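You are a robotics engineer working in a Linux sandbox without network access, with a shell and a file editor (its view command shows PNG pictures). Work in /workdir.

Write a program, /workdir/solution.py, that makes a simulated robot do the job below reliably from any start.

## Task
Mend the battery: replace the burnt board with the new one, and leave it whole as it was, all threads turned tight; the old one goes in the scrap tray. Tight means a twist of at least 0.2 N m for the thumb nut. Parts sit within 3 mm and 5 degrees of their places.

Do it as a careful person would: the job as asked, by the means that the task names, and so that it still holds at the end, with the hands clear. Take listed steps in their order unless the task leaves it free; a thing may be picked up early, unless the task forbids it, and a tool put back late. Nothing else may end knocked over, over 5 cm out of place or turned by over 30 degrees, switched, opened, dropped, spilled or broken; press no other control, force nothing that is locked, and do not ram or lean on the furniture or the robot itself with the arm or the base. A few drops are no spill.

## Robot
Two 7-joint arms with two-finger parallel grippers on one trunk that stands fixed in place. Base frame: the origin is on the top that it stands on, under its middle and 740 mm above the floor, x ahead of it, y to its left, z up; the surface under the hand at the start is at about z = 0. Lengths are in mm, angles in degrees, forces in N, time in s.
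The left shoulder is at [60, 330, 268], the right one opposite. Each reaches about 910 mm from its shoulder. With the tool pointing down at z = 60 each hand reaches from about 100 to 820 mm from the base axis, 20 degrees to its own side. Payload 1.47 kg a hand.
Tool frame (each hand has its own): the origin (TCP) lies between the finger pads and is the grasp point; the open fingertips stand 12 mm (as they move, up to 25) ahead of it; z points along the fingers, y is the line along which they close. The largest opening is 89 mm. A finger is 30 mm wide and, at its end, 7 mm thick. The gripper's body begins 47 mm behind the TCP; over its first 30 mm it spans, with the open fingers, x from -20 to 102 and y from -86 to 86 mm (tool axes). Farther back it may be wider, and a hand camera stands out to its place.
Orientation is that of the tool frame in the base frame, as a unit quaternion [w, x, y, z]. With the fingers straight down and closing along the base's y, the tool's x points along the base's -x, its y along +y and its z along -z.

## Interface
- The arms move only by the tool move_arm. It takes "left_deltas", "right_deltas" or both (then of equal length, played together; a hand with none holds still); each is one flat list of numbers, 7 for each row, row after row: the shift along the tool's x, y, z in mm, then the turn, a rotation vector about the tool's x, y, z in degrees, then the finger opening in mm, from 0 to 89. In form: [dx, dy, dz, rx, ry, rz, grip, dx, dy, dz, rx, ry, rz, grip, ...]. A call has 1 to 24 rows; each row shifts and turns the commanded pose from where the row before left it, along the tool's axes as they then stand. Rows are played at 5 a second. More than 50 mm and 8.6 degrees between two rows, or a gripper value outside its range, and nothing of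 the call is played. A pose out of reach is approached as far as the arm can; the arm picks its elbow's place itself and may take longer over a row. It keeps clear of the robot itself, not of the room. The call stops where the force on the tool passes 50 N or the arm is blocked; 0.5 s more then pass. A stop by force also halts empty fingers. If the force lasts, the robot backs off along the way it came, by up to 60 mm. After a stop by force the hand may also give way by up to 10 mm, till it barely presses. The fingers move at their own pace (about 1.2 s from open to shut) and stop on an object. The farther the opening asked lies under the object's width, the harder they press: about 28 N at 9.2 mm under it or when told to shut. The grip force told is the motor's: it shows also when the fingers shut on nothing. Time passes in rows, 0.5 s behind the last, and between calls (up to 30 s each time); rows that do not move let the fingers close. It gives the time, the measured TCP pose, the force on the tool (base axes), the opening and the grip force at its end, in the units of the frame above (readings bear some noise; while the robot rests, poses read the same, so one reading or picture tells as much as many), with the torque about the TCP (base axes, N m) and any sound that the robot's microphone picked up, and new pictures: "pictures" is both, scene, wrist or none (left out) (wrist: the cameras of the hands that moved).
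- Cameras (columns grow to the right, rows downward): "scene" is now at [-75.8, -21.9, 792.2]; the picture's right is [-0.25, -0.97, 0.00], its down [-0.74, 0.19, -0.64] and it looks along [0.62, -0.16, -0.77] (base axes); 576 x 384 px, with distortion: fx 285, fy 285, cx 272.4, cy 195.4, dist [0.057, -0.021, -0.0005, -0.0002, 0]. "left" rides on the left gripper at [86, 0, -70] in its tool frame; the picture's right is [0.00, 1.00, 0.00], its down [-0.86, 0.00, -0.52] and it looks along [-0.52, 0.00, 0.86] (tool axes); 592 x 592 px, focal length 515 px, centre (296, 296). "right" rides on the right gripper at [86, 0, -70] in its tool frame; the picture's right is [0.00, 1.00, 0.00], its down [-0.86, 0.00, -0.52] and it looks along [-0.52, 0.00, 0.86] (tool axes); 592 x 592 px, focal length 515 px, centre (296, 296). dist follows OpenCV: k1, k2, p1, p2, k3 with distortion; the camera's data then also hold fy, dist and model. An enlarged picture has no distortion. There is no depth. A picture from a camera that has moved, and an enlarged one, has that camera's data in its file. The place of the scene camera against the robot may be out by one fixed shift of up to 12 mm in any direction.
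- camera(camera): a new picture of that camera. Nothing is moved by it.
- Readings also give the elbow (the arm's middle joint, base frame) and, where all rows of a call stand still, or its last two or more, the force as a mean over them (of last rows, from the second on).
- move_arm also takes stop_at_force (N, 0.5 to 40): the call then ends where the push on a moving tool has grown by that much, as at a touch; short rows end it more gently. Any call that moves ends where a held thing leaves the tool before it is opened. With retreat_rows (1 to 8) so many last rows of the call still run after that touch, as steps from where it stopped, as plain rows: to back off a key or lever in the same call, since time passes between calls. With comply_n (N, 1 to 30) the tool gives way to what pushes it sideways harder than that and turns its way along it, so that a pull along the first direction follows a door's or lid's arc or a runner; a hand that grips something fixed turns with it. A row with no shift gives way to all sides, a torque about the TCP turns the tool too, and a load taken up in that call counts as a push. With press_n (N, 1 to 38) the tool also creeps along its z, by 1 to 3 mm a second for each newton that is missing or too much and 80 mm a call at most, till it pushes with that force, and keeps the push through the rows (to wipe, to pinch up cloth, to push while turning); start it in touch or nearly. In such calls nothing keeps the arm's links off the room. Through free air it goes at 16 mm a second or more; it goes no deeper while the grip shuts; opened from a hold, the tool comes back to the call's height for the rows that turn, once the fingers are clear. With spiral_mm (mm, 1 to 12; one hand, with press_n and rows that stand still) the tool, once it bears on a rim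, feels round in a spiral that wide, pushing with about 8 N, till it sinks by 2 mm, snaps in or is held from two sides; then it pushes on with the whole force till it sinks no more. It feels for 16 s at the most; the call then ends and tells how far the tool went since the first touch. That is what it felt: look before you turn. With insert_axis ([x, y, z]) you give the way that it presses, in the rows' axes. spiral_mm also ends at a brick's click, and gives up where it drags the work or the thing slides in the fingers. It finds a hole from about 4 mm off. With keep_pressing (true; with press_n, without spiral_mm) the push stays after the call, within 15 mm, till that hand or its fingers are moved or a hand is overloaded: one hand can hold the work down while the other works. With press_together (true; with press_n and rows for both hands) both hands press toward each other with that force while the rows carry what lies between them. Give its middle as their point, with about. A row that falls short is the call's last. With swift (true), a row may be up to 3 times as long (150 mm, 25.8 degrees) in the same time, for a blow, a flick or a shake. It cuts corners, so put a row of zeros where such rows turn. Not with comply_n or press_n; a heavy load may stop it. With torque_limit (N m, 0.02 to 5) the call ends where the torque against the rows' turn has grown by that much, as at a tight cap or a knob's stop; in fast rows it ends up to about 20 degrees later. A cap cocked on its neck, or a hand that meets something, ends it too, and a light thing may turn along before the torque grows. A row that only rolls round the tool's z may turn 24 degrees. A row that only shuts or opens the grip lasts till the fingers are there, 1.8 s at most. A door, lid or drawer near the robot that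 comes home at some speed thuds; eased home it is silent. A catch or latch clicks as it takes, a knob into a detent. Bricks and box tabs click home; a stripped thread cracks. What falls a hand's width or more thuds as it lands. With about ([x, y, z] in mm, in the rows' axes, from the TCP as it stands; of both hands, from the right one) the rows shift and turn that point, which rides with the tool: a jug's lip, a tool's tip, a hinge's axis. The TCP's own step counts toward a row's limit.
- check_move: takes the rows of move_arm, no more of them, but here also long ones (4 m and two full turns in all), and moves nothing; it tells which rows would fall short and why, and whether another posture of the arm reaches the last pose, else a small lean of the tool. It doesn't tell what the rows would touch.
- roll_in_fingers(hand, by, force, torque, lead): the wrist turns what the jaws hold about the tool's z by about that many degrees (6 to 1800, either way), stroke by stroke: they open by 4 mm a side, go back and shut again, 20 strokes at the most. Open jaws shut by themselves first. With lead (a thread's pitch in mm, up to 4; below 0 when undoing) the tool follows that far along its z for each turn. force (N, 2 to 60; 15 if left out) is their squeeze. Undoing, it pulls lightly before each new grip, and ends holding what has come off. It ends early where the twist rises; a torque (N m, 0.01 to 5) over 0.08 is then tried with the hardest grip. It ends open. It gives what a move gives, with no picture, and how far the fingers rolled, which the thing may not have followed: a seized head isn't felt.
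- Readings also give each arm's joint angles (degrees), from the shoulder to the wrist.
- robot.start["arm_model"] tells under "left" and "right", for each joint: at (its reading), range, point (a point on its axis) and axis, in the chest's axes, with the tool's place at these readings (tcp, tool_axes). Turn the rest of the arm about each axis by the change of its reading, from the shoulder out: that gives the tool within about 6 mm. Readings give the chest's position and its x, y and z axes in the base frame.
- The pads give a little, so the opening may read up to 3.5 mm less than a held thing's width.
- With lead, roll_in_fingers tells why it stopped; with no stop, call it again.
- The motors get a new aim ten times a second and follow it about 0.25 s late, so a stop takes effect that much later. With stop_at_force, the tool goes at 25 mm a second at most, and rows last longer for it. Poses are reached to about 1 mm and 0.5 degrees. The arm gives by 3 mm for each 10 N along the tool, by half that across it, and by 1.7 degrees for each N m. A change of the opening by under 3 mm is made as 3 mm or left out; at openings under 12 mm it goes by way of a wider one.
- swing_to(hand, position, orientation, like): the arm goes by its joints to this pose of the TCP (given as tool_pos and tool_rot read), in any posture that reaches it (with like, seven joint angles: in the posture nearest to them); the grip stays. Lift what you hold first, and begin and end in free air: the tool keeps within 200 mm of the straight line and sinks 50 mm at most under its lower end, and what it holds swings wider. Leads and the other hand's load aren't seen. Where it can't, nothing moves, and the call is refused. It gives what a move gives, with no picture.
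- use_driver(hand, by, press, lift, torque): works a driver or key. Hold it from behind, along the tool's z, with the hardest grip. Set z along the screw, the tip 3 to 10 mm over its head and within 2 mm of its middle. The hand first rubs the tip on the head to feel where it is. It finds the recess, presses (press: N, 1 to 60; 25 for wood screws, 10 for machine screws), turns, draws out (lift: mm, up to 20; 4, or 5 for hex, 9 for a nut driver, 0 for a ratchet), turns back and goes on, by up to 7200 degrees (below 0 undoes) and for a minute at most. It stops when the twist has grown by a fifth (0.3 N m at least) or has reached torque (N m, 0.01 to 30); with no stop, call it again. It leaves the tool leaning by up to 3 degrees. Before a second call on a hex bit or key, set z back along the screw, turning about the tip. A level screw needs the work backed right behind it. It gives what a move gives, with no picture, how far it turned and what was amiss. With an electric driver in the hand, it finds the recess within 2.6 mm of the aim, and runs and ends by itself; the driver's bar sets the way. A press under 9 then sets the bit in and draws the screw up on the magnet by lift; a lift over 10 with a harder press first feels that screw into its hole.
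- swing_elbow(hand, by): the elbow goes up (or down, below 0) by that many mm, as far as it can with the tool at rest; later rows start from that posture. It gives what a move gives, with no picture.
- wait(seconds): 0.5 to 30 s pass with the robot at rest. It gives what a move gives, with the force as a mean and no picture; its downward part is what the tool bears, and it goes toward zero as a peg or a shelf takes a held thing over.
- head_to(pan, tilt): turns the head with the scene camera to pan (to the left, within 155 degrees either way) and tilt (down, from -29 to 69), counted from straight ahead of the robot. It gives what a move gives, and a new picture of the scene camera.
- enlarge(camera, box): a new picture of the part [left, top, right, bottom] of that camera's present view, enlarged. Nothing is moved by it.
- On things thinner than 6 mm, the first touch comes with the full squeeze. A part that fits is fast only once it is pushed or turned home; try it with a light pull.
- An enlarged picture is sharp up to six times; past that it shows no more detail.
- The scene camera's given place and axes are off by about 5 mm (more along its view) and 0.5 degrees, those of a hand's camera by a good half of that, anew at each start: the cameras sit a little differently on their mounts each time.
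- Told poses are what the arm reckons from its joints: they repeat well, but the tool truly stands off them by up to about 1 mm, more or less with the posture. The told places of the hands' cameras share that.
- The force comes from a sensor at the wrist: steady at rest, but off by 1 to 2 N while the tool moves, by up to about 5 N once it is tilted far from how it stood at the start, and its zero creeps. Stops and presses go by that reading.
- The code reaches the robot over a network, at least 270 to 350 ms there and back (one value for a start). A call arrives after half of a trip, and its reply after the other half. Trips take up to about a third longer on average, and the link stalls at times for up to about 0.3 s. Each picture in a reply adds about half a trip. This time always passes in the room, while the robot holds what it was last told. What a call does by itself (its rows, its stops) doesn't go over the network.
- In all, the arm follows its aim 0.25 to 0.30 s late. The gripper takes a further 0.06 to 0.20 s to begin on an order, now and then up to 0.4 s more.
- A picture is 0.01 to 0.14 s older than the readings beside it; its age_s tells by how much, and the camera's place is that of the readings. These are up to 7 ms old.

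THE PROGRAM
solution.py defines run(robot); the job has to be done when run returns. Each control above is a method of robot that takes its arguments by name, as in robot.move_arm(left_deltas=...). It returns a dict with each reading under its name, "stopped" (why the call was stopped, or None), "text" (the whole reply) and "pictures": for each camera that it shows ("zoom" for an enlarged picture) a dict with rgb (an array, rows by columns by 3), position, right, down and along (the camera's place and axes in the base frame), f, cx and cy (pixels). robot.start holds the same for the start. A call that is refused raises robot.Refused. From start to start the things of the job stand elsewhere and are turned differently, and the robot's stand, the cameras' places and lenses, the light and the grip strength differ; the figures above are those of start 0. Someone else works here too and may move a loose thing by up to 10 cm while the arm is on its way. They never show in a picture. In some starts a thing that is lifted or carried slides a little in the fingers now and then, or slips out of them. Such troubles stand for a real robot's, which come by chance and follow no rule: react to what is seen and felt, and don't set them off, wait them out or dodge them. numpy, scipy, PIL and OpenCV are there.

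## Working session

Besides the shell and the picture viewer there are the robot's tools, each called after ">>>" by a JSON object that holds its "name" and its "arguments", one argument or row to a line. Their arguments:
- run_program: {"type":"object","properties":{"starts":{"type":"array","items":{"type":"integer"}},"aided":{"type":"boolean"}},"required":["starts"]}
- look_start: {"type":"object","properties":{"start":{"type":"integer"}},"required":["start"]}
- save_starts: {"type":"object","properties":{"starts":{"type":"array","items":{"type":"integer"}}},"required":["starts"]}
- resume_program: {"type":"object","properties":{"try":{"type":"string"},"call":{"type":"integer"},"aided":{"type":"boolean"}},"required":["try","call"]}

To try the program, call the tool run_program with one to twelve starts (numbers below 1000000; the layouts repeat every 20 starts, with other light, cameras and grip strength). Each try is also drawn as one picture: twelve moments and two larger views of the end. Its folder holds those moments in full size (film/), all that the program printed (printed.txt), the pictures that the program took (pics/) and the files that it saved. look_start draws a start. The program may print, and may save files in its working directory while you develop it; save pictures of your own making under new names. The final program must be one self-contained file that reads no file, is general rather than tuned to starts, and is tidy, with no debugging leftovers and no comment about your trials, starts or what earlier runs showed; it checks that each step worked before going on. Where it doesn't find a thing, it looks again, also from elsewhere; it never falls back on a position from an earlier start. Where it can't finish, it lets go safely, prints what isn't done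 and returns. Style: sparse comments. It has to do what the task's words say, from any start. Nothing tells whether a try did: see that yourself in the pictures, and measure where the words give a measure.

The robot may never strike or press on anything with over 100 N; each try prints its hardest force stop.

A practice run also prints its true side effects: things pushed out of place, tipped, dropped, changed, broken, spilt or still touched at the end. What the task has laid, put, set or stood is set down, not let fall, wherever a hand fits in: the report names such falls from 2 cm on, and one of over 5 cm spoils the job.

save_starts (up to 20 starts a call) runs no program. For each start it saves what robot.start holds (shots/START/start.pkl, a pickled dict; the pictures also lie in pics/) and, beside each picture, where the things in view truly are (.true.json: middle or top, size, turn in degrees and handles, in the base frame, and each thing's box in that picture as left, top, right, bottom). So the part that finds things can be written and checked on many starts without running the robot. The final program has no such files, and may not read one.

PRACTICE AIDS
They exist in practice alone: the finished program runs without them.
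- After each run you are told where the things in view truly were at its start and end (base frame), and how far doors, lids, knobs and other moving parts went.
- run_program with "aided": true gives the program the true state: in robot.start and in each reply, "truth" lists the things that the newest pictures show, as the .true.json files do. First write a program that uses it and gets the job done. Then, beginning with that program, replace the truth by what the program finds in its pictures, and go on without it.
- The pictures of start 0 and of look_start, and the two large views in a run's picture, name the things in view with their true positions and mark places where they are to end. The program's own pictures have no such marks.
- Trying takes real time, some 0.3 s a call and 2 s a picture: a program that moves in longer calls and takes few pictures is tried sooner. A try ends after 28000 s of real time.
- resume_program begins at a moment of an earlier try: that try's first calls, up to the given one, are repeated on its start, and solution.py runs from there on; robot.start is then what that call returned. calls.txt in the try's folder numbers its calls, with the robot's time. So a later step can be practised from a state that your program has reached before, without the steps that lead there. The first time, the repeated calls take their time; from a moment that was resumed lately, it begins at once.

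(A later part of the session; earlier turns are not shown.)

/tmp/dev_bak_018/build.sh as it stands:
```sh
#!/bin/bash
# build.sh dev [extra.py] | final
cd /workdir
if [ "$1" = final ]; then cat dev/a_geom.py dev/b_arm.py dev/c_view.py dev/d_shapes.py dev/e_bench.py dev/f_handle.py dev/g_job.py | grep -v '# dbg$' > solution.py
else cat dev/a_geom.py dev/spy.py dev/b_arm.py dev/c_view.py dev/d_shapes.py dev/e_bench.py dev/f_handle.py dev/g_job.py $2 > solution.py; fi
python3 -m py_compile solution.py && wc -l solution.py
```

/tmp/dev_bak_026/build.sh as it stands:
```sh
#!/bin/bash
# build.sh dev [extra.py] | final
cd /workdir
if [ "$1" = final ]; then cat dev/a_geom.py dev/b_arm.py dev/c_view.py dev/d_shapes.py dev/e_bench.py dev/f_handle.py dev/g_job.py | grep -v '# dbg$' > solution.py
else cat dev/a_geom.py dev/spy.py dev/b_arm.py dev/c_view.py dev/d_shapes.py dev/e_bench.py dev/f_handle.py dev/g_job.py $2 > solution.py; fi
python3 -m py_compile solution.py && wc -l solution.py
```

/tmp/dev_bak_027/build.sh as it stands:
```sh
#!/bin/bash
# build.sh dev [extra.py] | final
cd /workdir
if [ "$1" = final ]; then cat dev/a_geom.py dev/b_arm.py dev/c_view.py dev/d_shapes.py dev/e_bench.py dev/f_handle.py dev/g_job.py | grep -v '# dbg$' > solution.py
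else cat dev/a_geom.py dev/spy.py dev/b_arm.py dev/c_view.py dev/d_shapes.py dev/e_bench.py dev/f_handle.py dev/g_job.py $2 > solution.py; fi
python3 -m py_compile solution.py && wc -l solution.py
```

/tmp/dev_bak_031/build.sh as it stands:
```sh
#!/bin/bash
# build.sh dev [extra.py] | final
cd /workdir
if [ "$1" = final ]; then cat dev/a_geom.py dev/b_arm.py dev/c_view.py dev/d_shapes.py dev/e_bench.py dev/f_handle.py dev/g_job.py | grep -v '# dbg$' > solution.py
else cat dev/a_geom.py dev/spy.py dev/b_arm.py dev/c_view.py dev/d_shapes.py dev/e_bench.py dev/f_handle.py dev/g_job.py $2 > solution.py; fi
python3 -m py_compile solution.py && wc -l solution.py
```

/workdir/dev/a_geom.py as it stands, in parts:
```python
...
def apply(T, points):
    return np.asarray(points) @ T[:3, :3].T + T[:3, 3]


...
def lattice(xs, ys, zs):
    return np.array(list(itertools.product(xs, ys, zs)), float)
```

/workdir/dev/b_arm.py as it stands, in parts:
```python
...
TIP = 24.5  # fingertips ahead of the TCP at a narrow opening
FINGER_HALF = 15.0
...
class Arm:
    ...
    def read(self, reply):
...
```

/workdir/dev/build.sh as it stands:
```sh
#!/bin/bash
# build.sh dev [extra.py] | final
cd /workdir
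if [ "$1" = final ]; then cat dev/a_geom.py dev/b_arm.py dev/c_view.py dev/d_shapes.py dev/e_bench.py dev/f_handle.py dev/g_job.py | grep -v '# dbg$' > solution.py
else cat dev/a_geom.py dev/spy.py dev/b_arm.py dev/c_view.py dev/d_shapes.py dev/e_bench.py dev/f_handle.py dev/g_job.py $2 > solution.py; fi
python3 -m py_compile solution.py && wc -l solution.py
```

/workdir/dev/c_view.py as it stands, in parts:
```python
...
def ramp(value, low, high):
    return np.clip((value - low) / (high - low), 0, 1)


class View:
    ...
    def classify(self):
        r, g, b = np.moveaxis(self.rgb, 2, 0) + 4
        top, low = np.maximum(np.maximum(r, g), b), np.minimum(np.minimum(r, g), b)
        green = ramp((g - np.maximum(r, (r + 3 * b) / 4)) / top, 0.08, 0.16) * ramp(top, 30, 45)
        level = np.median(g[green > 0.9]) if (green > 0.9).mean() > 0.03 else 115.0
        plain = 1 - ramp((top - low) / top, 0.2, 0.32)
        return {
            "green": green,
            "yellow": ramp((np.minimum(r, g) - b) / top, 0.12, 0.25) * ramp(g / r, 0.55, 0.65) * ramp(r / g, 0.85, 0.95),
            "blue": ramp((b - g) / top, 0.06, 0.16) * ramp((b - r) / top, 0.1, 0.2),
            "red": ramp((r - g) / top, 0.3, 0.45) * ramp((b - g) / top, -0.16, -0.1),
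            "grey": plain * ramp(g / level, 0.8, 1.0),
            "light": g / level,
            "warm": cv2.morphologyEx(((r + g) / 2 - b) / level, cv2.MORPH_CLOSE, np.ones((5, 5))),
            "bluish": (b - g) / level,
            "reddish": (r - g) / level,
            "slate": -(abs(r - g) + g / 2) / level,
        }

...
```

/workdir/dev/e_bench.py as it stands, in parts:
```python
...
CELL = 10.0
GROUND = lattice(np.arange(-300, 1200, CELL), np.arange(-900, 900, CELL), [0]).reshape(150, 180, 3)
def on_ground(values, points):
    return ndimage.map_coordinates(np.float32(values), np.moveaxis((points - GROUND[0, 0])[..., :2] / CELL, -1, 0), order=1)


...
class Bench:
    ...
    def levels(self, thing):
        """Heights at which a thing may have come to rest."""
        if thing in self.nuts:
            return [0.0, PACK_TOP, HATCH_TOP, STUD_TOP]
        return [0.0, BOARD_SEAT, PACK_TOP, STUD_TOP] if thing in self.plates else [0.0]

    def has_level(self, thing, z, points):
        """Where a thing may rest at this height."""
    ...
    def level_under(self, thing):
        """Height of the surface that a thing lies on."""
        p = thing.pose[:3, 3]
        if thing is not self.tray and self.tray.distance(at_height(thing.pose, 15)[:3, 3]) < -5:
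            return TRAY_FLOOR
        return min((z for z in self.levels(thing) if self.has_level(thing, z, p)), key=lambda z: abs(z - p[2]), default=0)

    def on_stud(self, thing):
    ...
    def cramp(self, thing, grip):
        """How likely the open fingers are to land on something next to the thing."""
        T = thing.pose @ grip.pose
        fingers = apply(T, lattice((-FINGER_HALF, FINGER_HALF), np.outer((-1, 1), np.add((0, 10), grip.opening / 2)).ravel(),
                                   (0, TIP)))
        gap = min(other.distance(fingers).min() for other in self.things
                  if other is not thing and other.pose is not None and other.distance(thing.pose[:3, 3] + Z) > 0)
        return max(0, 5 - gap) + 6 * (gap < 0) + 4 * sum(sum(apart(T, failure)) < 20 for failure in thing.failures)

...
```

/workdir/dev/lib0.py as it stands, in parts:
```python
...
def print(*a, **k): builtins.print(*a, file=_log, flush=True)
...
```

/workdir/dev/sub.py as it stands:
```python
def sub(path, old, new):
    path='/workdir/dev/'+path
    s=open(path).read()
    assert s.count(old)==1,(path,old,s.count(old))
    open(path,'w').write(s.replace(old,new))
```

```bash
cd /workdir/dev; cat > /tmp/wrap.py <<'EOF'
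from sub import sub
sub('c_view.py', '''            "yellow": ramp((np.minimum(r, g) - b) / top, 0.12, 0.25) * ramp(g / r, 0.55, 0.65) * ramp(r / g, 0.85, 0.95),
''', '''            "yellow": (ramp((np.minimum(r, g) - b) / top, 0.12, 0.25)
                       * ramp(g / r, 0.55, 0.65) * ramp(r / g, 0.85, 0.95)),
''')
sub('e_bench.py', '''    return ndimage.map_coordinates(np.float32(values), np.moveaxis((points - GROUND[0, 0])[..., :2] / CELL, -1, 0), order=1)
''', '''    cells = (points - GROUND[0, 0])[..., :2] / CELL
    return ndimage.map_coordinates(np.float32(values), np.moveaxis(cells, -1, 0), order=1)
''')
sub('e_bench.py', '''        return min((z for z in self.levels(thing) if self.has_level(thing, z, p)), key=lambda z: abs(z - p[2]), default=0)
''', '''        levels = [z for z in self.levels(thing) if self.has_level(thing, z, p)]
        return min(levels, key=lambda z: abs(z - p[2]), default=0)
''')
sub('e_bench.py', '''        fingers = apply(T, lattice((-FINGER_HALF, FINGER_HALF), np.outer((-1, 1), np.add((0, 10), grip.opening / 2)).ravel(),
                                   (0, TIP)))
''', '''        faces = np.outer((-1, 1), np.add((0, 10), grip.opening / 2)).ravel()
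        fingers = apply(T, lattice((-FINGER_HALF, FINGER_HALF), faces, (0, TIP)))
''')
sub('a_geom.py', '''    return np.array(list(itertools.product(xs, ys, zs)), float)
''', '''    return np.array(list(itertools.product(xs, ys, zs)), float)


''') if not open('a_geom.py').read().endswith('\n\n\n') else None
EOF
cp /tmp/wrap.py ./_w.py && python3 _w.py; rm _w.py; cd ..; tail -c 200 dev/a_geom.py | cat -A | tail -5; head -3 dev/b_arm.py; dev/build.sh final; awk 'length>120 {print FNR": "$0}' solution.py
python3 - <<'EOF'
import ast,re,collections
src=open('/workdir/solution.py').read()
t=ast.parse(src)
words=collections.Counter(re.findall(r'[A-Za-z_][A-Za-z_0-9]*',src))
names=set()
for n in ast.walk(t):
    if isinstance(n,(ast.FunctionDef,ast.ClassDef)): names.add(n.name)
    if isinstance(n,ast.Name) and isinstance(n.ctx,ast.Store): names.add(n.id)
    if isinstance(n,ast.Attribute) and isinstance(n.ctx,ast.Store): names.add(n.attr)
    if isinstance(n,ast.alias): names.add(n.asname or n.name)
print([n for n in names if words[n]<2])
for f in ast.walk(t):
    if isinstance(f,ast.FunctionDef):
        st={n.id for n in ast.walk(f) if isinstance(n,ast.Name) and isinstance(n.ctx,ast.Store)}|{a.arg for a in f.args.args}
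        ld={n.id for n in ast.walk(f) if isinstance(n,ast.Name) and isinstance(n.ctx,ast.Load)}
        u=st-ld-{'_','self'}
        if u: print(f.name,u)
EOF
grep -n -B3 '^# -----' solution.py | head -60
```

```text
$
def lattice(xs, ys, zs):$
    return np.array(list(itertools.product(xs, ys, zs)), float)$
$
$
# ---------------------------------------------------------------- arms

TIP = 24.5  # fingertips ahead of the TCP at a narrow opening
1660 solution.py
['run']
32-        self.thing = thing
33-
34-
35:# ---------------------------------------------------------------- geometry
--
120-    return np.array(list(itertools.product(xs, ys, zs)), float)
121-
122-
123:# ---------------------------------------------------------------- arms
--
307-        self.rest(1)
308-
309-
310:# ---------------------------------------------------------------- pictures
--
414-        return ndimage.map_coordinates(self.layers[layer], [pixels[..., 1], pixels[..., 0]], order=1, mode="nearest")
415-
416-
417:# ---------------------------------------------------------------- shapes
--
535-], [])
536-
537-
538:# ---------------------------------------------------------------- finding and measuring
--
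636-    return placed(x), (abs(misses(x)) < 1.5).sum() / max(due, 20)
637-
638-
639:# ---------------------------------------------------------------- the bench and what is on it
--
911-                    yield stations
912-
913-
914:# ---------------------------------------------------------------- handling
--
1324-        raise Trouble(f"the {thing.name} doesn't stay in the fingers or doesn't go to its place")
1325-
1326-
1327:# ---------------------------------------------------------------- the job
```

```bash
cd /workdir; dev/build.sh dev; cat dev/odd.sh; cat dev/brief.sh
```

```text
1712 solution.py
#!/bin/bash
# odd.sh run-prefix... : only the unusual lines
for r in "$@"; do for d in /workdir/runs/$r*; do echo "=== $(basename $d) $(tail -1 $d/calls.txt)"; /workdir/dev/brief.sh $(basename $d)/ 2>/dev/null | awk '
/ check [LR] /{c++; next}
/ way /{next}
/ seen /{ for(i=1;i<=NF;i++) if ($i ~ /^[01]\.[0-9][0-9]$/) { if ($i < 0.8 || $NF != 0) print; break }; next}
/ pack \(/{ if ($NF < 0.7 && $NF > 0) print; next}
/ in hand /{ n=split($0,a,"]"); split(a[3],b," "); if (b[1] < 0.8 || b[2] > 1) print; next}
/ put .*height/{ if ($NF > 1.5 || $NF < -1.5) print; next}
/ nut \[/{ if ($NF > 79 || $0 !~ /\[0\. 0\. 0\.\]/) print; next}
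/ spot /{ for(i=1;i<=NF;i++) if ($i ~ /^-?[01]\.[0-9][0-9]$/) { if ($i < 0.65) print; break }; next}
/ == | back | twists| loose | strokes 10| seated| calibrated/{next}
{print} END{print "failed checks:", c+0}' | cut -c1-200; done; done
#!/bin/bash
# brief.sh run [from-step-regex] : decisions, failed checks and unexpected stops, each with the last call number
awk '/^#/{n=$1} /^#[0-9]+ check . ok/{next} /^#[0-9]+ check/{print substr($0,1,170); next} /^#/{ if ($0 ~ /stopped|REFUSED|heard|sound|left the/ && $0 !~ /TOUCH|torque_limit/) print substr($0,1,330); next} /^      T/{next} /^   sight/{next} /^    ~|^  File|^Traceback|^$/{next} {print n, substr($0,1,200)}' $(ls -d /workdir/runs/${1%/}$([[ $1 == */ ]] || echo "*") | head -1)/log.txt | tr -s ' ' | sed -n "/${2:-.}/,\$p"
```

>>> {"name": "run_program", "arguments": {
  "starts": [303,308],
  "aided": true
}}

```text
start 303: the program ran to its end; ended at 813 s after 372 calls; force stops 0; side effects: none; picture: runs/036_start303/film.png
truly, at the start (base frame, mm): new board middle [197.0, 228.0, 8.0], turned 42.0 degrees; service hatch middle [260.0, -70.0, 79.0], turned -90.0 degrees; thumb nut middle [260.0, 0.0, 79.0], turned -90.0 degrees; thumb nut middle [260.0, -140.0, 79.0], turned -90.0 degrees; scrap top [223.0, -388.0, 4.0], turned -104.0 degrees; scooter pack middle [260.0, -40.0, 44.0], turned -90.0 degrees; leaflet middle [554.0, -131.0, 133.0], turned -102.0 degrees; scrap tray middle [223.0, -388.0, 15.0], turned -104.0 degrees
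truly, at the end (base frame, mm): service hatch middle [261.0, -70.0, 78.0], turned -90.0 degrees; thumb nut middle [261.0, 0.0, 79.0], turned -60.0 degrees; thumb nut middle [261.0, -140.0, 79.0], turned -79.0 degrees; burnt board middle [223.0, -388.0, 12.0], turned -104.0 degrees; scrap top [223.0, -388.0, 4.0], turned -104.0 degrees; scooter pack middle [261.0, -40.0, 44.0], turned -90.0 degrees; leaflet middle [554.0, -131.0, 133.0], turned -102.0 degrees; scrap tray middle [223.0, -388.0, 15.0], turned -104.0 degrees
The new board is in, the pack is closed with both nuts tight, and the burnt board is in the tray.

start 308: the program ran to its end; ended at 792 s after 365 calls; force stops 0; side effects: none; picture: runs/036_start308/film.png
truly, at the start (base frame, mm): new board middle [276.0, 194.0, 8.0], turned -26.0 degrees; service hatch middle [260.0, -70.0, 79.0], turned -90.0 degrees; thumb nut middle [260.0, 0.0, 79.0], turned -90.0 degrees; thumb nut middle [260.0, -140.0, 79.0], turned -90.0 degrees; scrap top [252.0, -303.0, 4.0], turned -108.0 degrees; leaflet middle [518.0, -229.0, 133.0], turned -79.0 degrees; scooter pack middle [260.0, -40.0, 44.0], turned -90.0 degrees; scrap tray middle [252.0, -303.0, 15.0], turned -108.0 degrees
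truly, at the end (base frame, mm): service hatch middle [260.0, -70.0, 78.0], turned -90.0 degrees; thumb nut middle [259.0, 0.0, 79.0], turned -65.0 degrees; thumb nut middle [259.0, -140.0, 79.0], turned -77.0 degrees; burnt board middle [255.0, -297.0, 12.0], turned -109.0 degrees; scrap top [252.0, -303.0, 4.0], turned -108.0 degrees; scooter pack middle [259.0, -40.0, 44.0], turned -90.0 degrees; scrap tray middle [252.0, -303.0, 15.0], turned -108.0 degrees; leaflet middle [518.0, -229.0, 133.0], turned -79.0 degrees
The new board is in, the pack is closed with both nuts tight, and the burnt board is in the tray.
```

```bash
cd /workdir; dev/odd.sh 036; for r in runs/036*; do grep -a 'twists' $r/log.txt | cut -c1-220; done
```

```text
=== 036_start303 372 812.9 s move_arm
#122 put thumb nut [0. 0. 0.] height 1.77
#277 turns 6.01
#347 turns 6.02
#370 closed 0.86
failed checks: 0
=== 036_start308 365 792.1 s move_arm
#219 in hand hatch [-0.67 0.3 -0.55] [0.1 0.03 0.04] 0.78 6 (258.1 -69.8 137.8|-90.1 0.3)
#275 turns 6.02
#341 turns 6.00
#363 closed 0.89
failed checks: 0
   twists [0.07 0.14 0.17 0.27 0.25 0.19 0.14 0.09 0.13 0.24 0.34 0.27 0.27 0.25]
   twists [0.17 0.11 0.01 0.26 0.35 0.3  0.24 0.19 0.16 0.1  0.14 0.29 0.37 0.27]
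   twists [0.15 0.12 0.04 0.17 0.28 0.23 0.22 0.21 0.12 0.09 0.06 0.18 0.29 0.32]
   twists [0.1  0.14 0.06 0.32 0.36 0.28 0.23 0.18 0.13 0.09 0.13 0.29 0.29 0.24]
```

View /workdir/runs/036_start303/film.png

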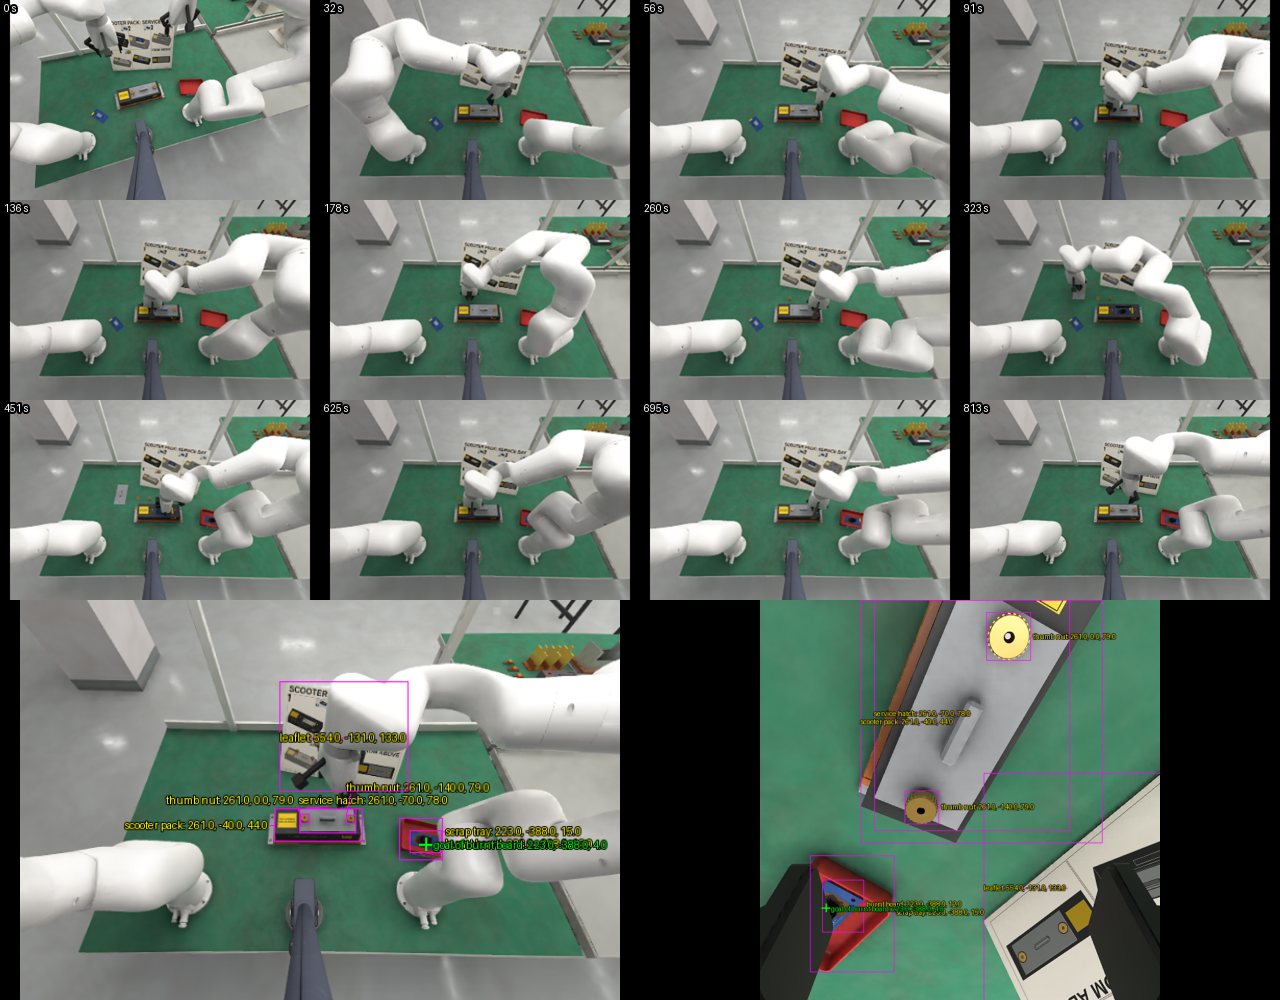

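```bash
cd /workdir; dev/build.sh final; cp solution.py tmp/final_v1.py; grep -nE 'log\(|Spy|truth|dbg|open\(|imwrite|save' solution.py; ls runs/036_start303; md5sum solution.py
```

```text
1660 solution.py
calls.txt
film
film.png
log.txt
pics
printed.txt
solution.py
03acbabbc025fcd84191d041d714e25a  solution.py
```

>>> {"name": "run_program", "arguments": {
  "starts": [400,402,404,405,406,409,411,412,415,416,417,419],
  "aided": false
}}

```text
start 400: the program ran to its end; ended at 807 s after 415 calls; force stops 0; side effects: none; picture: runs/037_start400/film.png
truly, at the start (base frame, mm): new board middle [386.0, -210.0, 8.0], turned 16.0 degrees; service hatch middle [570.0, -40.0, 79.0], turned 0.0 degrees; thumb nut middle [500.0, -40.0, 79.0], turned 0.0 degrees; thumb nut middle [640.0, -40.0, 79.0], turned 0.0 degrees; scrap top [873.0, -109.0, 4.0], turned 27.0 degrees; scooter pack middle [540.0, -40.0, 44.0], turned 0.0 degrees; leaflet middle [661.0, 206.0, 133.0], turned -16.0 degrees
truly, at the end (base frame, mm): service hatch middle [570.0, -40.0, 78.0], turned -1.0 degrees; thumb nut middle [500.0, -40.0, 79.0], turned 17.0 degrees; thumb nut middle [640.0, -40.0, 79.0], turned 27.0 degrees; burnt board middle [855.0, -106.0, 12.0], turned 26.0 degrees; scrap top [873.0, -109.0, 4.0], turned 27.0 degrees; scooter pack middle [540.0, -40.0, 44.0], turned 0.0 degrees; leaflet middle [661.0, 206.0, 133.0], turned -16.0 degrees; scrap tray middle [873.0, -109.0, 15.0], turned 27.0 degrees
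The new board is in, the pack is closed with both nuts tight, and the burnt board is in the tray.

start 402: the program ran to its end; ended at 684 s after 863 calls; force stops 0; side effects: none; picture: runs/037_start402/film.png
truly, at the start (base frame, mm): new board middle [170.0, 247.0, 8.0], turned 87.0 degrees; service hatch middle [260.0, -70.0, 79.0], turned -90.0 degrees; thumb nut middle [260.0, 0.0, 79.0], turned -90.0 degrees; thumb nut middle [260.0, -140.0, 79.0], turned -90.0 degrees; scrap top [327.0, -346.0, 4.0], turned -123.0 degrees; leaflet middle [555.0, -210.0, 133.0], turned -84.0 degrees; scrap tray middle [327.0, -346.0, 15.0], turned -123.0 degrees; scooter pack middle [260.0, -40.0, 44.0], turned -90.0 degrees
truly, at the end (base frame, mm): new board middle [171.0, 247.0, 8.0], turned 87.0 degrees; service hatch middle [360.0, 241.0, 11.0], turned 0.0 degrees; thumb nut middle [379.0, 141.0, 8.0], turned 134.0 degrees; burnt board middle [327.0, -348.0, 12.0], turned 57.0 degrees; scrap top [327.0, -346.0, 4.0], turned -123.0 degrees; scooter pack middle [261.0, -41.0, 44.0], turned -90.0 degrees
Stopped: the new board doesn't stay in the fingers or doesn't go to its place. Not done: fit the new board; fit the hatch; screw a thumb nut on tight; screw a thumb nut on tight; check the closed pack.

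start 404: the program ran to its end; ended at 811 s after 434 calls; force stops 0; side effects: none; picture: runs/037_start404/film.png
truly, at the start (base frame, mm): new board middle [43.0, 207.0, 8.0], turned -151.0 degrees; service hatch middle [260.0, -20.0, 79.0], turned -90.0 degrees; thumb nut middle [260.0, 50.0, 79.0], turned -90.0 degrees; thumb nut middle [260.0, -90.0, 79.0], turned -90.0 degrees; scrap top [268.0, -262.0, 4.0], turned -79.0 degrees; scrap tray middle [268.0, -262.0, 15.0], turned -79.0 degrees; leaflet middle [565.0, -12.0, 133.0], turned -78.0 degrees; scooter pack middle [260.0, 10.0, 44.0], turned -90.0 degrees
truly, at the end (base frame, mm): new board middle [261.0, -21.0, 58.0], turned -90.0 degrees; service hatch middle [261.0, -21.0, 78.0], turned -90.0 degrees; thumb nut middle [261.0, 50.0, 79.0], turned 114.0 degrees; thumb nut middle [260.0, -90.0, 79.0], turned -70.0 degrees; burnt board middle [267.0, -258.0, 12.0], turned -79.0 degrees; scrap top [268.0, -262.0, 4.0], turned -79.0 degrees; scooter pack middle [261.0, 10.0, 44.0], turned -90.0 degrees; leaflet middle [565.0, -12.0, 133.0], turned -78.0 degrees; scrap tray middle [268.0, -262.0, 15.0], turned -79.0 degrees
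The new board is in, the pack is closed with both nuts tight, and the burnt board is in the tray.

start 405: the program ran to its end; ended at 749 s after 351 calls; force stops 0; side effects: none; picture: runs/037_start405/film.png
truly, at the start (base frame, mm): new board middle [282.0, -103.0, 8.0], turned 54.0 degrees; service hatch middle [570.0, -40.0, 79.0], turned 0.0 degrees; thumb nut middle [500.0, -40.0, 79.0], turned 0.0 degrees; thumb nut middle [640.0, -40.0, 79.0], turned 0.0 degrees; scrap top [875.0, -126.0, 4.0], turned -29.0 degrees; scooter pack middle [540.0, -40.0, 44.0], turned 0.0 degrees; leaflet middle [679.0, 201.0, 133.0], turned 17.0 degrees
truly, at the end (base frame, mm): new board middle [571.0, -40.0, 58.0], turned 0.0 degrees; service hatch middle [570.0, -39.0, 78.0], turned 0.0 degrees; thumb nut middle [501.0, -40.0, 79.0], turned 3.0 degrees; thumb nut middle [641.0, -40.0, 79.0], turned 82.0 degrees; burnt board middle [858.0, -121.0, 12.0], turned -10.0 degrees; scrap top [875.0, -126.0, 4.0], turned -29.0 degrees; scooter pack middle [541.0, -40.0, 44.0], turned 0.0 degrees; leaflet middle [679.0, 201.0, 133.0], turned 17.0 degrees; scrap tray middle [875.0, -126.0, 15.0], turned -29.0 degrees
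The new board is in, the pack is closed with both nuts tight, and the burnt board is in the tray.

start 406: the program ran to its end; ended at 731 s after 336 calls; force stops 0; side effects: none; picture: runs/037_start406/film.png
truly, at the start (base frame, mm): new board middle [835.0, 110.0, 8.0], turned 108.0 degrees; service hatch middle [530.0, 40.0, 79.0], turned 180.0 degrees; thumb nut middle [600.0, 40.0, 79.0], turned 180.0 degrees; thumb nut middle [460.0, 40.0, 79.0], turned 180.0 degrees; scrap top [250.0, 99.0, 4.0], turned -146.0 degrees; leaflet middle [604.0, -224.0, 133.0], turned -160.0 degrees; scrap tray middle [250.0, 99.0, 15.0], turned -146.0 degrees; scooter pack middle [560.0, 40.0, 44.0], turned 180.0 degrees
truly, at the end (base frame, mm): service hatch middle [530.0, 39.0, 78.0], turned 180.0 degrees; thumb nut middle [599.0, 40.0, 79.0], turned -161.0 degrees; thumb nut middle [459.0, 40.0, 79.0], turned -166.0 degrees; burnt board middle [249.0, 98.0, 12.0], turned 34.0 degrees; scrap top [250.0, 99.0, 4.0], turned -146.0 degrees; scooter pack middle [559.0, 40.0, 44.0], turned 180.0 degrees; leaflet middle [604.0, -224.0, 133.0], turned -160.0 degrees; scrap tray middle [250.0, 99.0, 15.0], turned -146.0 degrees
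The new board is in, the pack is closed with both nuts tight, and the burnt board is in the tray.

start 409: the program ran to its end; ended at 442 s after 208 calls; force stops 0; side effects: none; picture: runs/037_start409/film.png
truly, at the start (base frame, mm): new board middle [242.0, -164.0, 8.0], turned -152.0 degrees; service hatch middle [570.0, -40.0, 79.0], turned 0.0 degrees; thumb nut middle [500.0, -40.0, 79.0], turned 0.0 degrees; thumb nut middle [640.0, -40.0, 79.0], turned 0.0 degrees; scrap top [806.0, -163.0, 4.0], turned 32.0 degrees; scooter pack middle [540.0, -40.0, 44.0], turned 0.0 degrees; leaflet middle [742.0, 205.0, 133.0], turned 1.0 degrees
truly, at the end (base frame, mm): service hatch middle [570.0, -40.0, 79.0], turned 0.0 degrees; thumb nut middle [541.0, -161.0, 8.0], turned 138.0 degrees; thumb nut middle [460.0, -161.0, 8.0], turned 162.0 degrees; burnt board middle [797.0, -168.0, 12.0], turned 32.0 degrees; scrap top [806.0, -163.0, 4.0], turned 32.0 degrees; scooter pack middle [540.0, -40.0, 44.0], turned 0.0 degrees; scrap tray middle [806.0, -163.0, 15.0], turned 32.0 degrees; leaflet middle [742.0, 205.0, 133.0], turned 1.0 degrees
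Stopped: the right arm was stopped (stopped in row 1 (right hand): the held thing left the tool; the commanded pose is now the measured one). Not done: screw a thumb nut on tight; screw a thumb nut on tight; check the closed pack.

start 411: the program ran to its end; ended at 921 s after 489 calls; force stops 0; side effects: none; picture: runs/037_start411/film.png
truly, at the start (base frame, mm): service hatch middle [260.0, 230.0, 79.0], turned -90.0 degrees; thumb nut middle [260.0, 300.0, 79.0], turned -90.0 degrees; thumb nut middle [260.0, 160.0, 79.0], turned -90.0 degrees; scrap top [164.0, -11.0, 4.0], turned -116.0 degrees; leaflet middle [512.0, 282.0, 133.0], turned -92.0 degrees; scooter pack middle [260.0, 260.0, 44.0], turned -90.0 degrees
truly, at the end (base frame, mm): service hatch middle [260.0, 229.0, 78.0], turned -90.0 degrees; thumb nut middle [260.0, 299.0, 79.0], turned 45.0 degrees; thumb nut middle [260.0, 159.0, 79.0], turned 144.0 degrees; burnt board middle [164.0, -12.0, 12.0], turned 64.0 degrees; scrap top [164.0, -11.0, 4.0], turned -116.0 degrees; scooter pack middle [260.0, 259.0, 44.0], turned -90.0 degrees; leaflet middle [512.0, 282.0, 133.0], turned -92.0 degrees; scrap tray middle [164.0, -11.0, 15.0], turned -116.0 degrees
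The new board is in, the pack is closed with both nuts tight, and the burnt board is in the tray.

start 412: the program ran to its end; ended at 802 s after 386 calls; force stops 0; side effects: none; picture: runs/037_start412/film.png
truly, at the start (base frame, mm): new board middle [49.0, 136.0, 8.0], turned -108.0 degrees; service hatch middle [260.0, -70.0, 79.0], turned -90.0 degrees; thumb nut middle [260.0, 0.0, 79.0], turned -90.0 degrees; thumb nut middle [260.0, -140.0, 79.0], turned -90.0 degrees; scrap top [204.0, -313.0, 4.0], turned -110.0 degrees; leaflet middle [532.0, -201.0, 133.0], turned -85.0 degrees; scooter pack middle [260.0, -40.0, 44.0], turned -90.0 degrees
truly, at the end (base frame, mm): service hatch middle [260.0, -71.0, 78.0], turned -90.0 degrees; thumb nut middle [260.0, 0.0, 79.0], turned -73.0 degrees; thumb nut middle [260.0, -140.0, 79.0], turned -49.0 degrees; burnt board middle [208.0, -299.0, 12.0], turned 50.0 degrees; scrap top [204.0, -313.0, 4.0], turned -110.0 degrees; scooter pack middle [260.0, -40.0, 44.0], turned -90.0 degrees; leaflet middle [532.0, -201.0, 133.0], turned -85.0 degrees; scrap tray middle [204.0, -313.0, 15.0], turned -110.0 degrees
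The new board is in, the pack is closed with both nuts tight, and the burnt board is in the tray.

start 415: the program ran to its end; ended at 774 s after 369 calls; force stops 0; side effects: none; picture: runs/037_start415/film.png
truly, at the start (base frame, mm): new board middle [157.0, 210.0, 8.0], turned -151.0 degrees; service hatch middle [260.0, -70.0, 79.0], turned -90.0 degrees; thumb nut middle [260.0, 0.0, 79.0], turned -90.0 degrees; thumb nut middle [260.0, -140.0, 79.0], turned -90.0 degrees; scrap top [260.0, -329.0, 4.0], turned -99.0 degrees; scooter pack middle [260.0, -40.0, 44.0], turned -90.0 degrees; leaflet middle [544.0, -130.0, 133.0], turned -84.0 degrees; scrap tray middle [260.0, -329.0, 15.0], turned -99.0 degrees
truly, at the end (base frame, mm): service hatch middle [260.0, -69.0, 78.0], turned -90.0 degrees; thumb nut middle [260.0, 0.0, 79.0], turned -62.0 degrees; thumb nut middle [260.0, -140.0, 79.0], turned -45.0 degrees; burnt board middle [260.0, -331.0, 12.0], turned -99.0 degrees; scrap top [260.0, -329.0, 4.0], turned -99.0 degrees; scooter pack middle [260.0, -40.0, 44.0], turned -90.0 degrees; leaflet middle [544.0, -130.0, 133.0], turned -84.0 degrees; scrap tray middle [260.0, -329.0, 15.0], turned -99.0 degrees
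The new board is in, the pack is closed with both nuts tight, and the burnt board is in the tray.

start 416: the program ran to its end; ended at 739 s after 357 calls; force stops 0; side effects: none; picture: runs/037_start416/film.png
truly, at the start (base frame, mm): new board middle [467.0, -246.0, 8.0], turned -161.0 degrees; service hatch middle [570.0, -40.0, 79.0], turned 0.0 degrees; thumb nut middle [500.0, -40.0, 79.0], turned 0.0 degrees; thumb nut middle [640.0, -40.0, 79.0], turned 0.0 degrees; scrap top [832.0, -117.0, 4.0], turned -21.0 degrees; scooter pack middle [540.0, -40.0, 44.0], turned 0.0 degrees; leaflet middle [682.0, 213.0, 133.0], turned -21.0 degrees
truly, at the end (base frame, mm): service hatch middle [570.0, -40.0, 78.0], turned 0.0 degrees; thumb nut middle [499.0, -40.0, 79.0], turned 36.0 degrees; thumb nut middle [639.0, -40.0, 79.0], turned 29.0 degrees; burnt board middle [832.0, -117.0, 12.0], turned -21.0 degrees; scrap top [832.0, -117.0, 4.0], turned -21.0 degrees; scooter pack middle [539.0, -40.0, 44.0], turned 0.0 degrees; leaflet middle [682.0, 213.0, 133.0], turned -21.0 degrees; scrap tray middle [832.0, -117.0, 15.0], turned -21.0 degrees
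The new board is in, the pack is closed with both nuts tight, and the burnt board is in the tray.

start 417: the program ran to its end; ended at 451 s after 224 calls; force stops 0; side effects: none; picture: runs/037_start417/film.png
truly, at the start (base frame, mm): new board middle [204.0, 217.0, 8.0], turned 25.0 degrees; service hatch middle [260.0, -170.0, 79.0], turned -90.0 degrees; thumb nut middle [260.0, -100.0, 79.0], turned -90.0 degrees; thumb nut middle [260.0, -240.0, 79.0], turned -90.0 degrees; leaflet middle [453.0, -125.0, 133.0], turned -96.0 degrees; scooter pack middle [260.0, -140.0, 44.0], turned -90.0 degrees; scrap tray middle [170.0, -478.0, 15.0], turned -104.0 degrees
truly, at the end (base frame, mm): new board middle [203.0, 220.0, 8.0], turned 22.0 degrees; service hatch middle [343.0, 187.0, 11.0], turned 30.0 degrees; thumb nut middle [162.0, -122.0, 8.0], turned 75.0 degrees; thumb nut middle [141.0, 60.0, 8.0], turned -108.0 degrees; scooter pack middle [260.0, -140.0, 44.0], turned -90.0 degrees; leaflet middle [453.0, -125.0, 133.0], turned -96.0 degrees
Stopped: the right arm was stopped (stopped in row 1 (right hand): the held thing left the tool; the commanded pose is now the measured one). Not done: fit the new board; fit the hatch; screw a thumb nut on tight; screw a thumb nut on tight; check the closed pack.

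start 419: the program ran to its end; ended at 796 s after 359 calls; force stops 0; side effects: none; picture: runs/037_start419/film.png
truly, at the start (base frame, mm): new board middle [246.0, 323.0, 8.0], turned -79.0 degrees; service hatch middle [260.0, 30.0, 79.0], turned -90.0 degrees; thumb nut middle [260.0, 100.0, 79.0], turned -90.0 degrees; thumb nut middle [260.0, -40.0, 79.0], turned -90.0 degrees; scrap top [262.0, -259.0, 4.0], turned -123.0 degrees; leaflet middle [527.0, 44.0, 133.0], turned -94.0 degrees; scooter pack middle [260.0, 60.0, 44.0], turned -90.0 degrees; scrap tray middle [262.0, -259.0, 15.0], turned -123.0 degrees
truly, at the end (base frame, mm): service hatch middle [261.0, 30.0, 78.0], turned -90.0 degrees; thumb nut middle [261.0, 100.0, 79.0], turned -73.0 degrees; thumb nut middle [261.0, -40.0, 79.0], turned -5.0 degrees; burnt board middle [265.0, -255.0, 12.0], turned -123.0 degrees; scrap top [262.0, -259.0, 4.0], turned -123.0 degrees; scooter pack middle [261.0, 60.0, 44.0], turned -90.0 degrees; leaflet middle [527.0, 44.0, 133.0], turned -94.0 degrees; scrap tray middle [262.0, -259.0, 15.0], turned -123.0 degrees
The new board is in, the pack is closed with both nuts tight, and the burnt board is in the tray.
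```

```bash
cd /workdir; ls runs/037_start409; tail -30 runs/037_start409/calls.txt; ls runs/037_start409/pics | tail -12; tail -40 runs/037_start417/calls.txt;  ls runs/037_start417/pics | tail -12; cat dev/spy.py
```

```text
calls.txt
film
film.png
pics
printed.txt
solution.py
179 391.3 s move_arm
180 393.9 s move_arm
181 395.6 s move_arm
182 397.5 s move_arm
183 398.8 s move_arm
184 399.1 s check_move
185 402.2 s move_arm
186 403.3 s move_arm
187 404.8 s move_arm
188 406.1 s move_arm
189 407.4 s move_arm
190 412.9 s move_arm
191 414.5 s move_arm
192 416.0 s move_arm
193 417.7 s move_arm
194 418.8 s move_arm
195 419.4 s check_move
196 423.3 s move_arm
197 424.4 s move_arm
198 426.5 s move_arm
199 427.8 s move_arm
200 429.1 s move_arm
201 430.3 s move_arm
202 433.0 s move_arm
203 434.5 s move_arm
204 436.4 s move_arm
205 437.1 s move_arm
206 438.2 s move_arm
207 439.7 s move_arm
208 441.9 s move_arm
202_right.json
202_right.png
209_right.json
209_right.png
212_right.json
212_right.png
224_right.json
224_right.png
233_right.json
233_right.png
236_right.json
236_right.png
185 377.5 s check_move
186 383.2 s move_arm
187 386.4 s move_arm
188 387.4 s move_arm
189 388.9 s move_arm
190 390.2 s move_arm
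191 391.4 s move_arm
192 392.6 s move_arm
193 395.3 s move_arm
194 396.9 s move_arm
195 398.7 s move_arm
196 400.0 s move_arm
197 400.3 s check_move
198 405.9 s move_arm
199 407.8 s move_arm
200 408.8 s move_arm
201 410.3 s move_arm
202 411.5 s move_arm
203 416.9 s move_arm
204 418.4 s move_arm
205 419.8 s move_arm
206 421.5 s move_arm
207 422.5 s move_arm
208 424.3 s swing_elbow
209 424.6 s check_move
210 430.2 s move_arm
211 432.1 s move_arm
212 433.1 s move_arm
213 434.6 s move_arm
214 435.9 s move_arm
215 437.1 s move_arm
216 438.3 s move_arm
217 441.2 s move_arm
218 442.8 s move_arm
219 444.6 s move_arm
220 445.9 s move_arm
221 446.6 s move_arm
222 447.7 s move_arm
223 448.9 s move_arm
224 450.9 s move_arm
205_left.json
205_left.png
215_left.json
215_left.png
223_right.json
223_right.png
236_right.json
236_right.png
243_right.json
243_right.png
249_right.json
249_right.png


_log = open("log.txt", "w")
np.set_printoptions(precision=2, suppress=True, linewidth=250)
def log(*a): _log.write(" ".join(str(x) for x in a) + "\n"); _log.flush()
import traceback
def show(T): return "(%.1f %.1f %.1f|%.1f %.1f)" % (*T[:3, 3], yaw_of(T), tilt_of(T))
class Spy:
    def __init__(s, robot):
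        s._r = robot; s.start = robot.start; s.Refused = robot.Refused; s.n = 0; s.truth = robot.start.get("truth", []); s.last = None
    def __getattr__(s, name):
        def call(**k):
            s.n += 1
            try: r = getattr(s._r, name)(**k)
            except s.Refused as e: log("#%d %s REFUSED %s" % (s.n, name, str(e)[:200])); raise
            s.truth = r.get("truth", s.truth)
            side = "left" if ("left_deltas" in k or k.get("hand") == "left" or k.get("camera") == "left") else "right"
            opts = {a: b for a, b in k.items() if "deltas" not in a and a != "hand"}
            extra = " / ".join(l for l in r["text"].split("\n") if not l.startswith(("left_", "right_", "chest", "head pan", "clock", "left joints", "right joints", "stops so far")))
            extra = extra.replace("; the commanded pose now lies on the row's line, as far along as the tool got", "").replace("the force on the tool changed by as much as was asked", "TOUCH")
            t = ""
            if side + "_tool_pos" in r and name != "camera":
                w, x, y, z = r[side + "_tool_rot"]; R = Rotation.from_quat([x, y, z, w]).as_matrix()
                d = k.get(side + "_deltas", [])
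                t = "t%.0f n%d g%s p%s yaw%.1f tilt%.1f q%s F%s Mz%.2f gap%.1f/%.0f" % (r["clock"], len(d) // 7, d[-1] if d else "", r[side + "_tool_pos"], np.degrees(np.arctan2(R[1, 0], R[0, 0])), tilt_of(R), [int(v) for v in r[side + "_joint angles"]], r[side + "_force"], r[side + "_moment"][2], r[side + "_finger_gap"], r[side + "_grip_force"])
            if name == "check_move": log("#%d check %s %s" % (s.n, side[0].upper(), "ok" if "fall short" not in r["text"] else extra[:330])); return r
            log("#%d %s %s %s %s %s" % (s.n, name[:5], side[0].upper(), opts or "", t.replace(", ", ","), extra[:260]))
            cur = {str((x["name"][:7], x["centre"], x["yaw"], x["tilt"])).replace(" ", "").replace(".0", "").replace("'", "") for x in s.truth if "centre" in x}
            if s.last is not None and cur - s.last: log("      T", *sorted(cur - s.last))
            s.last = cur if s.last is None else cur | {c for c in s.last if c[:8] not in {d[:8] for d in cur}}
            return r
        return call
```

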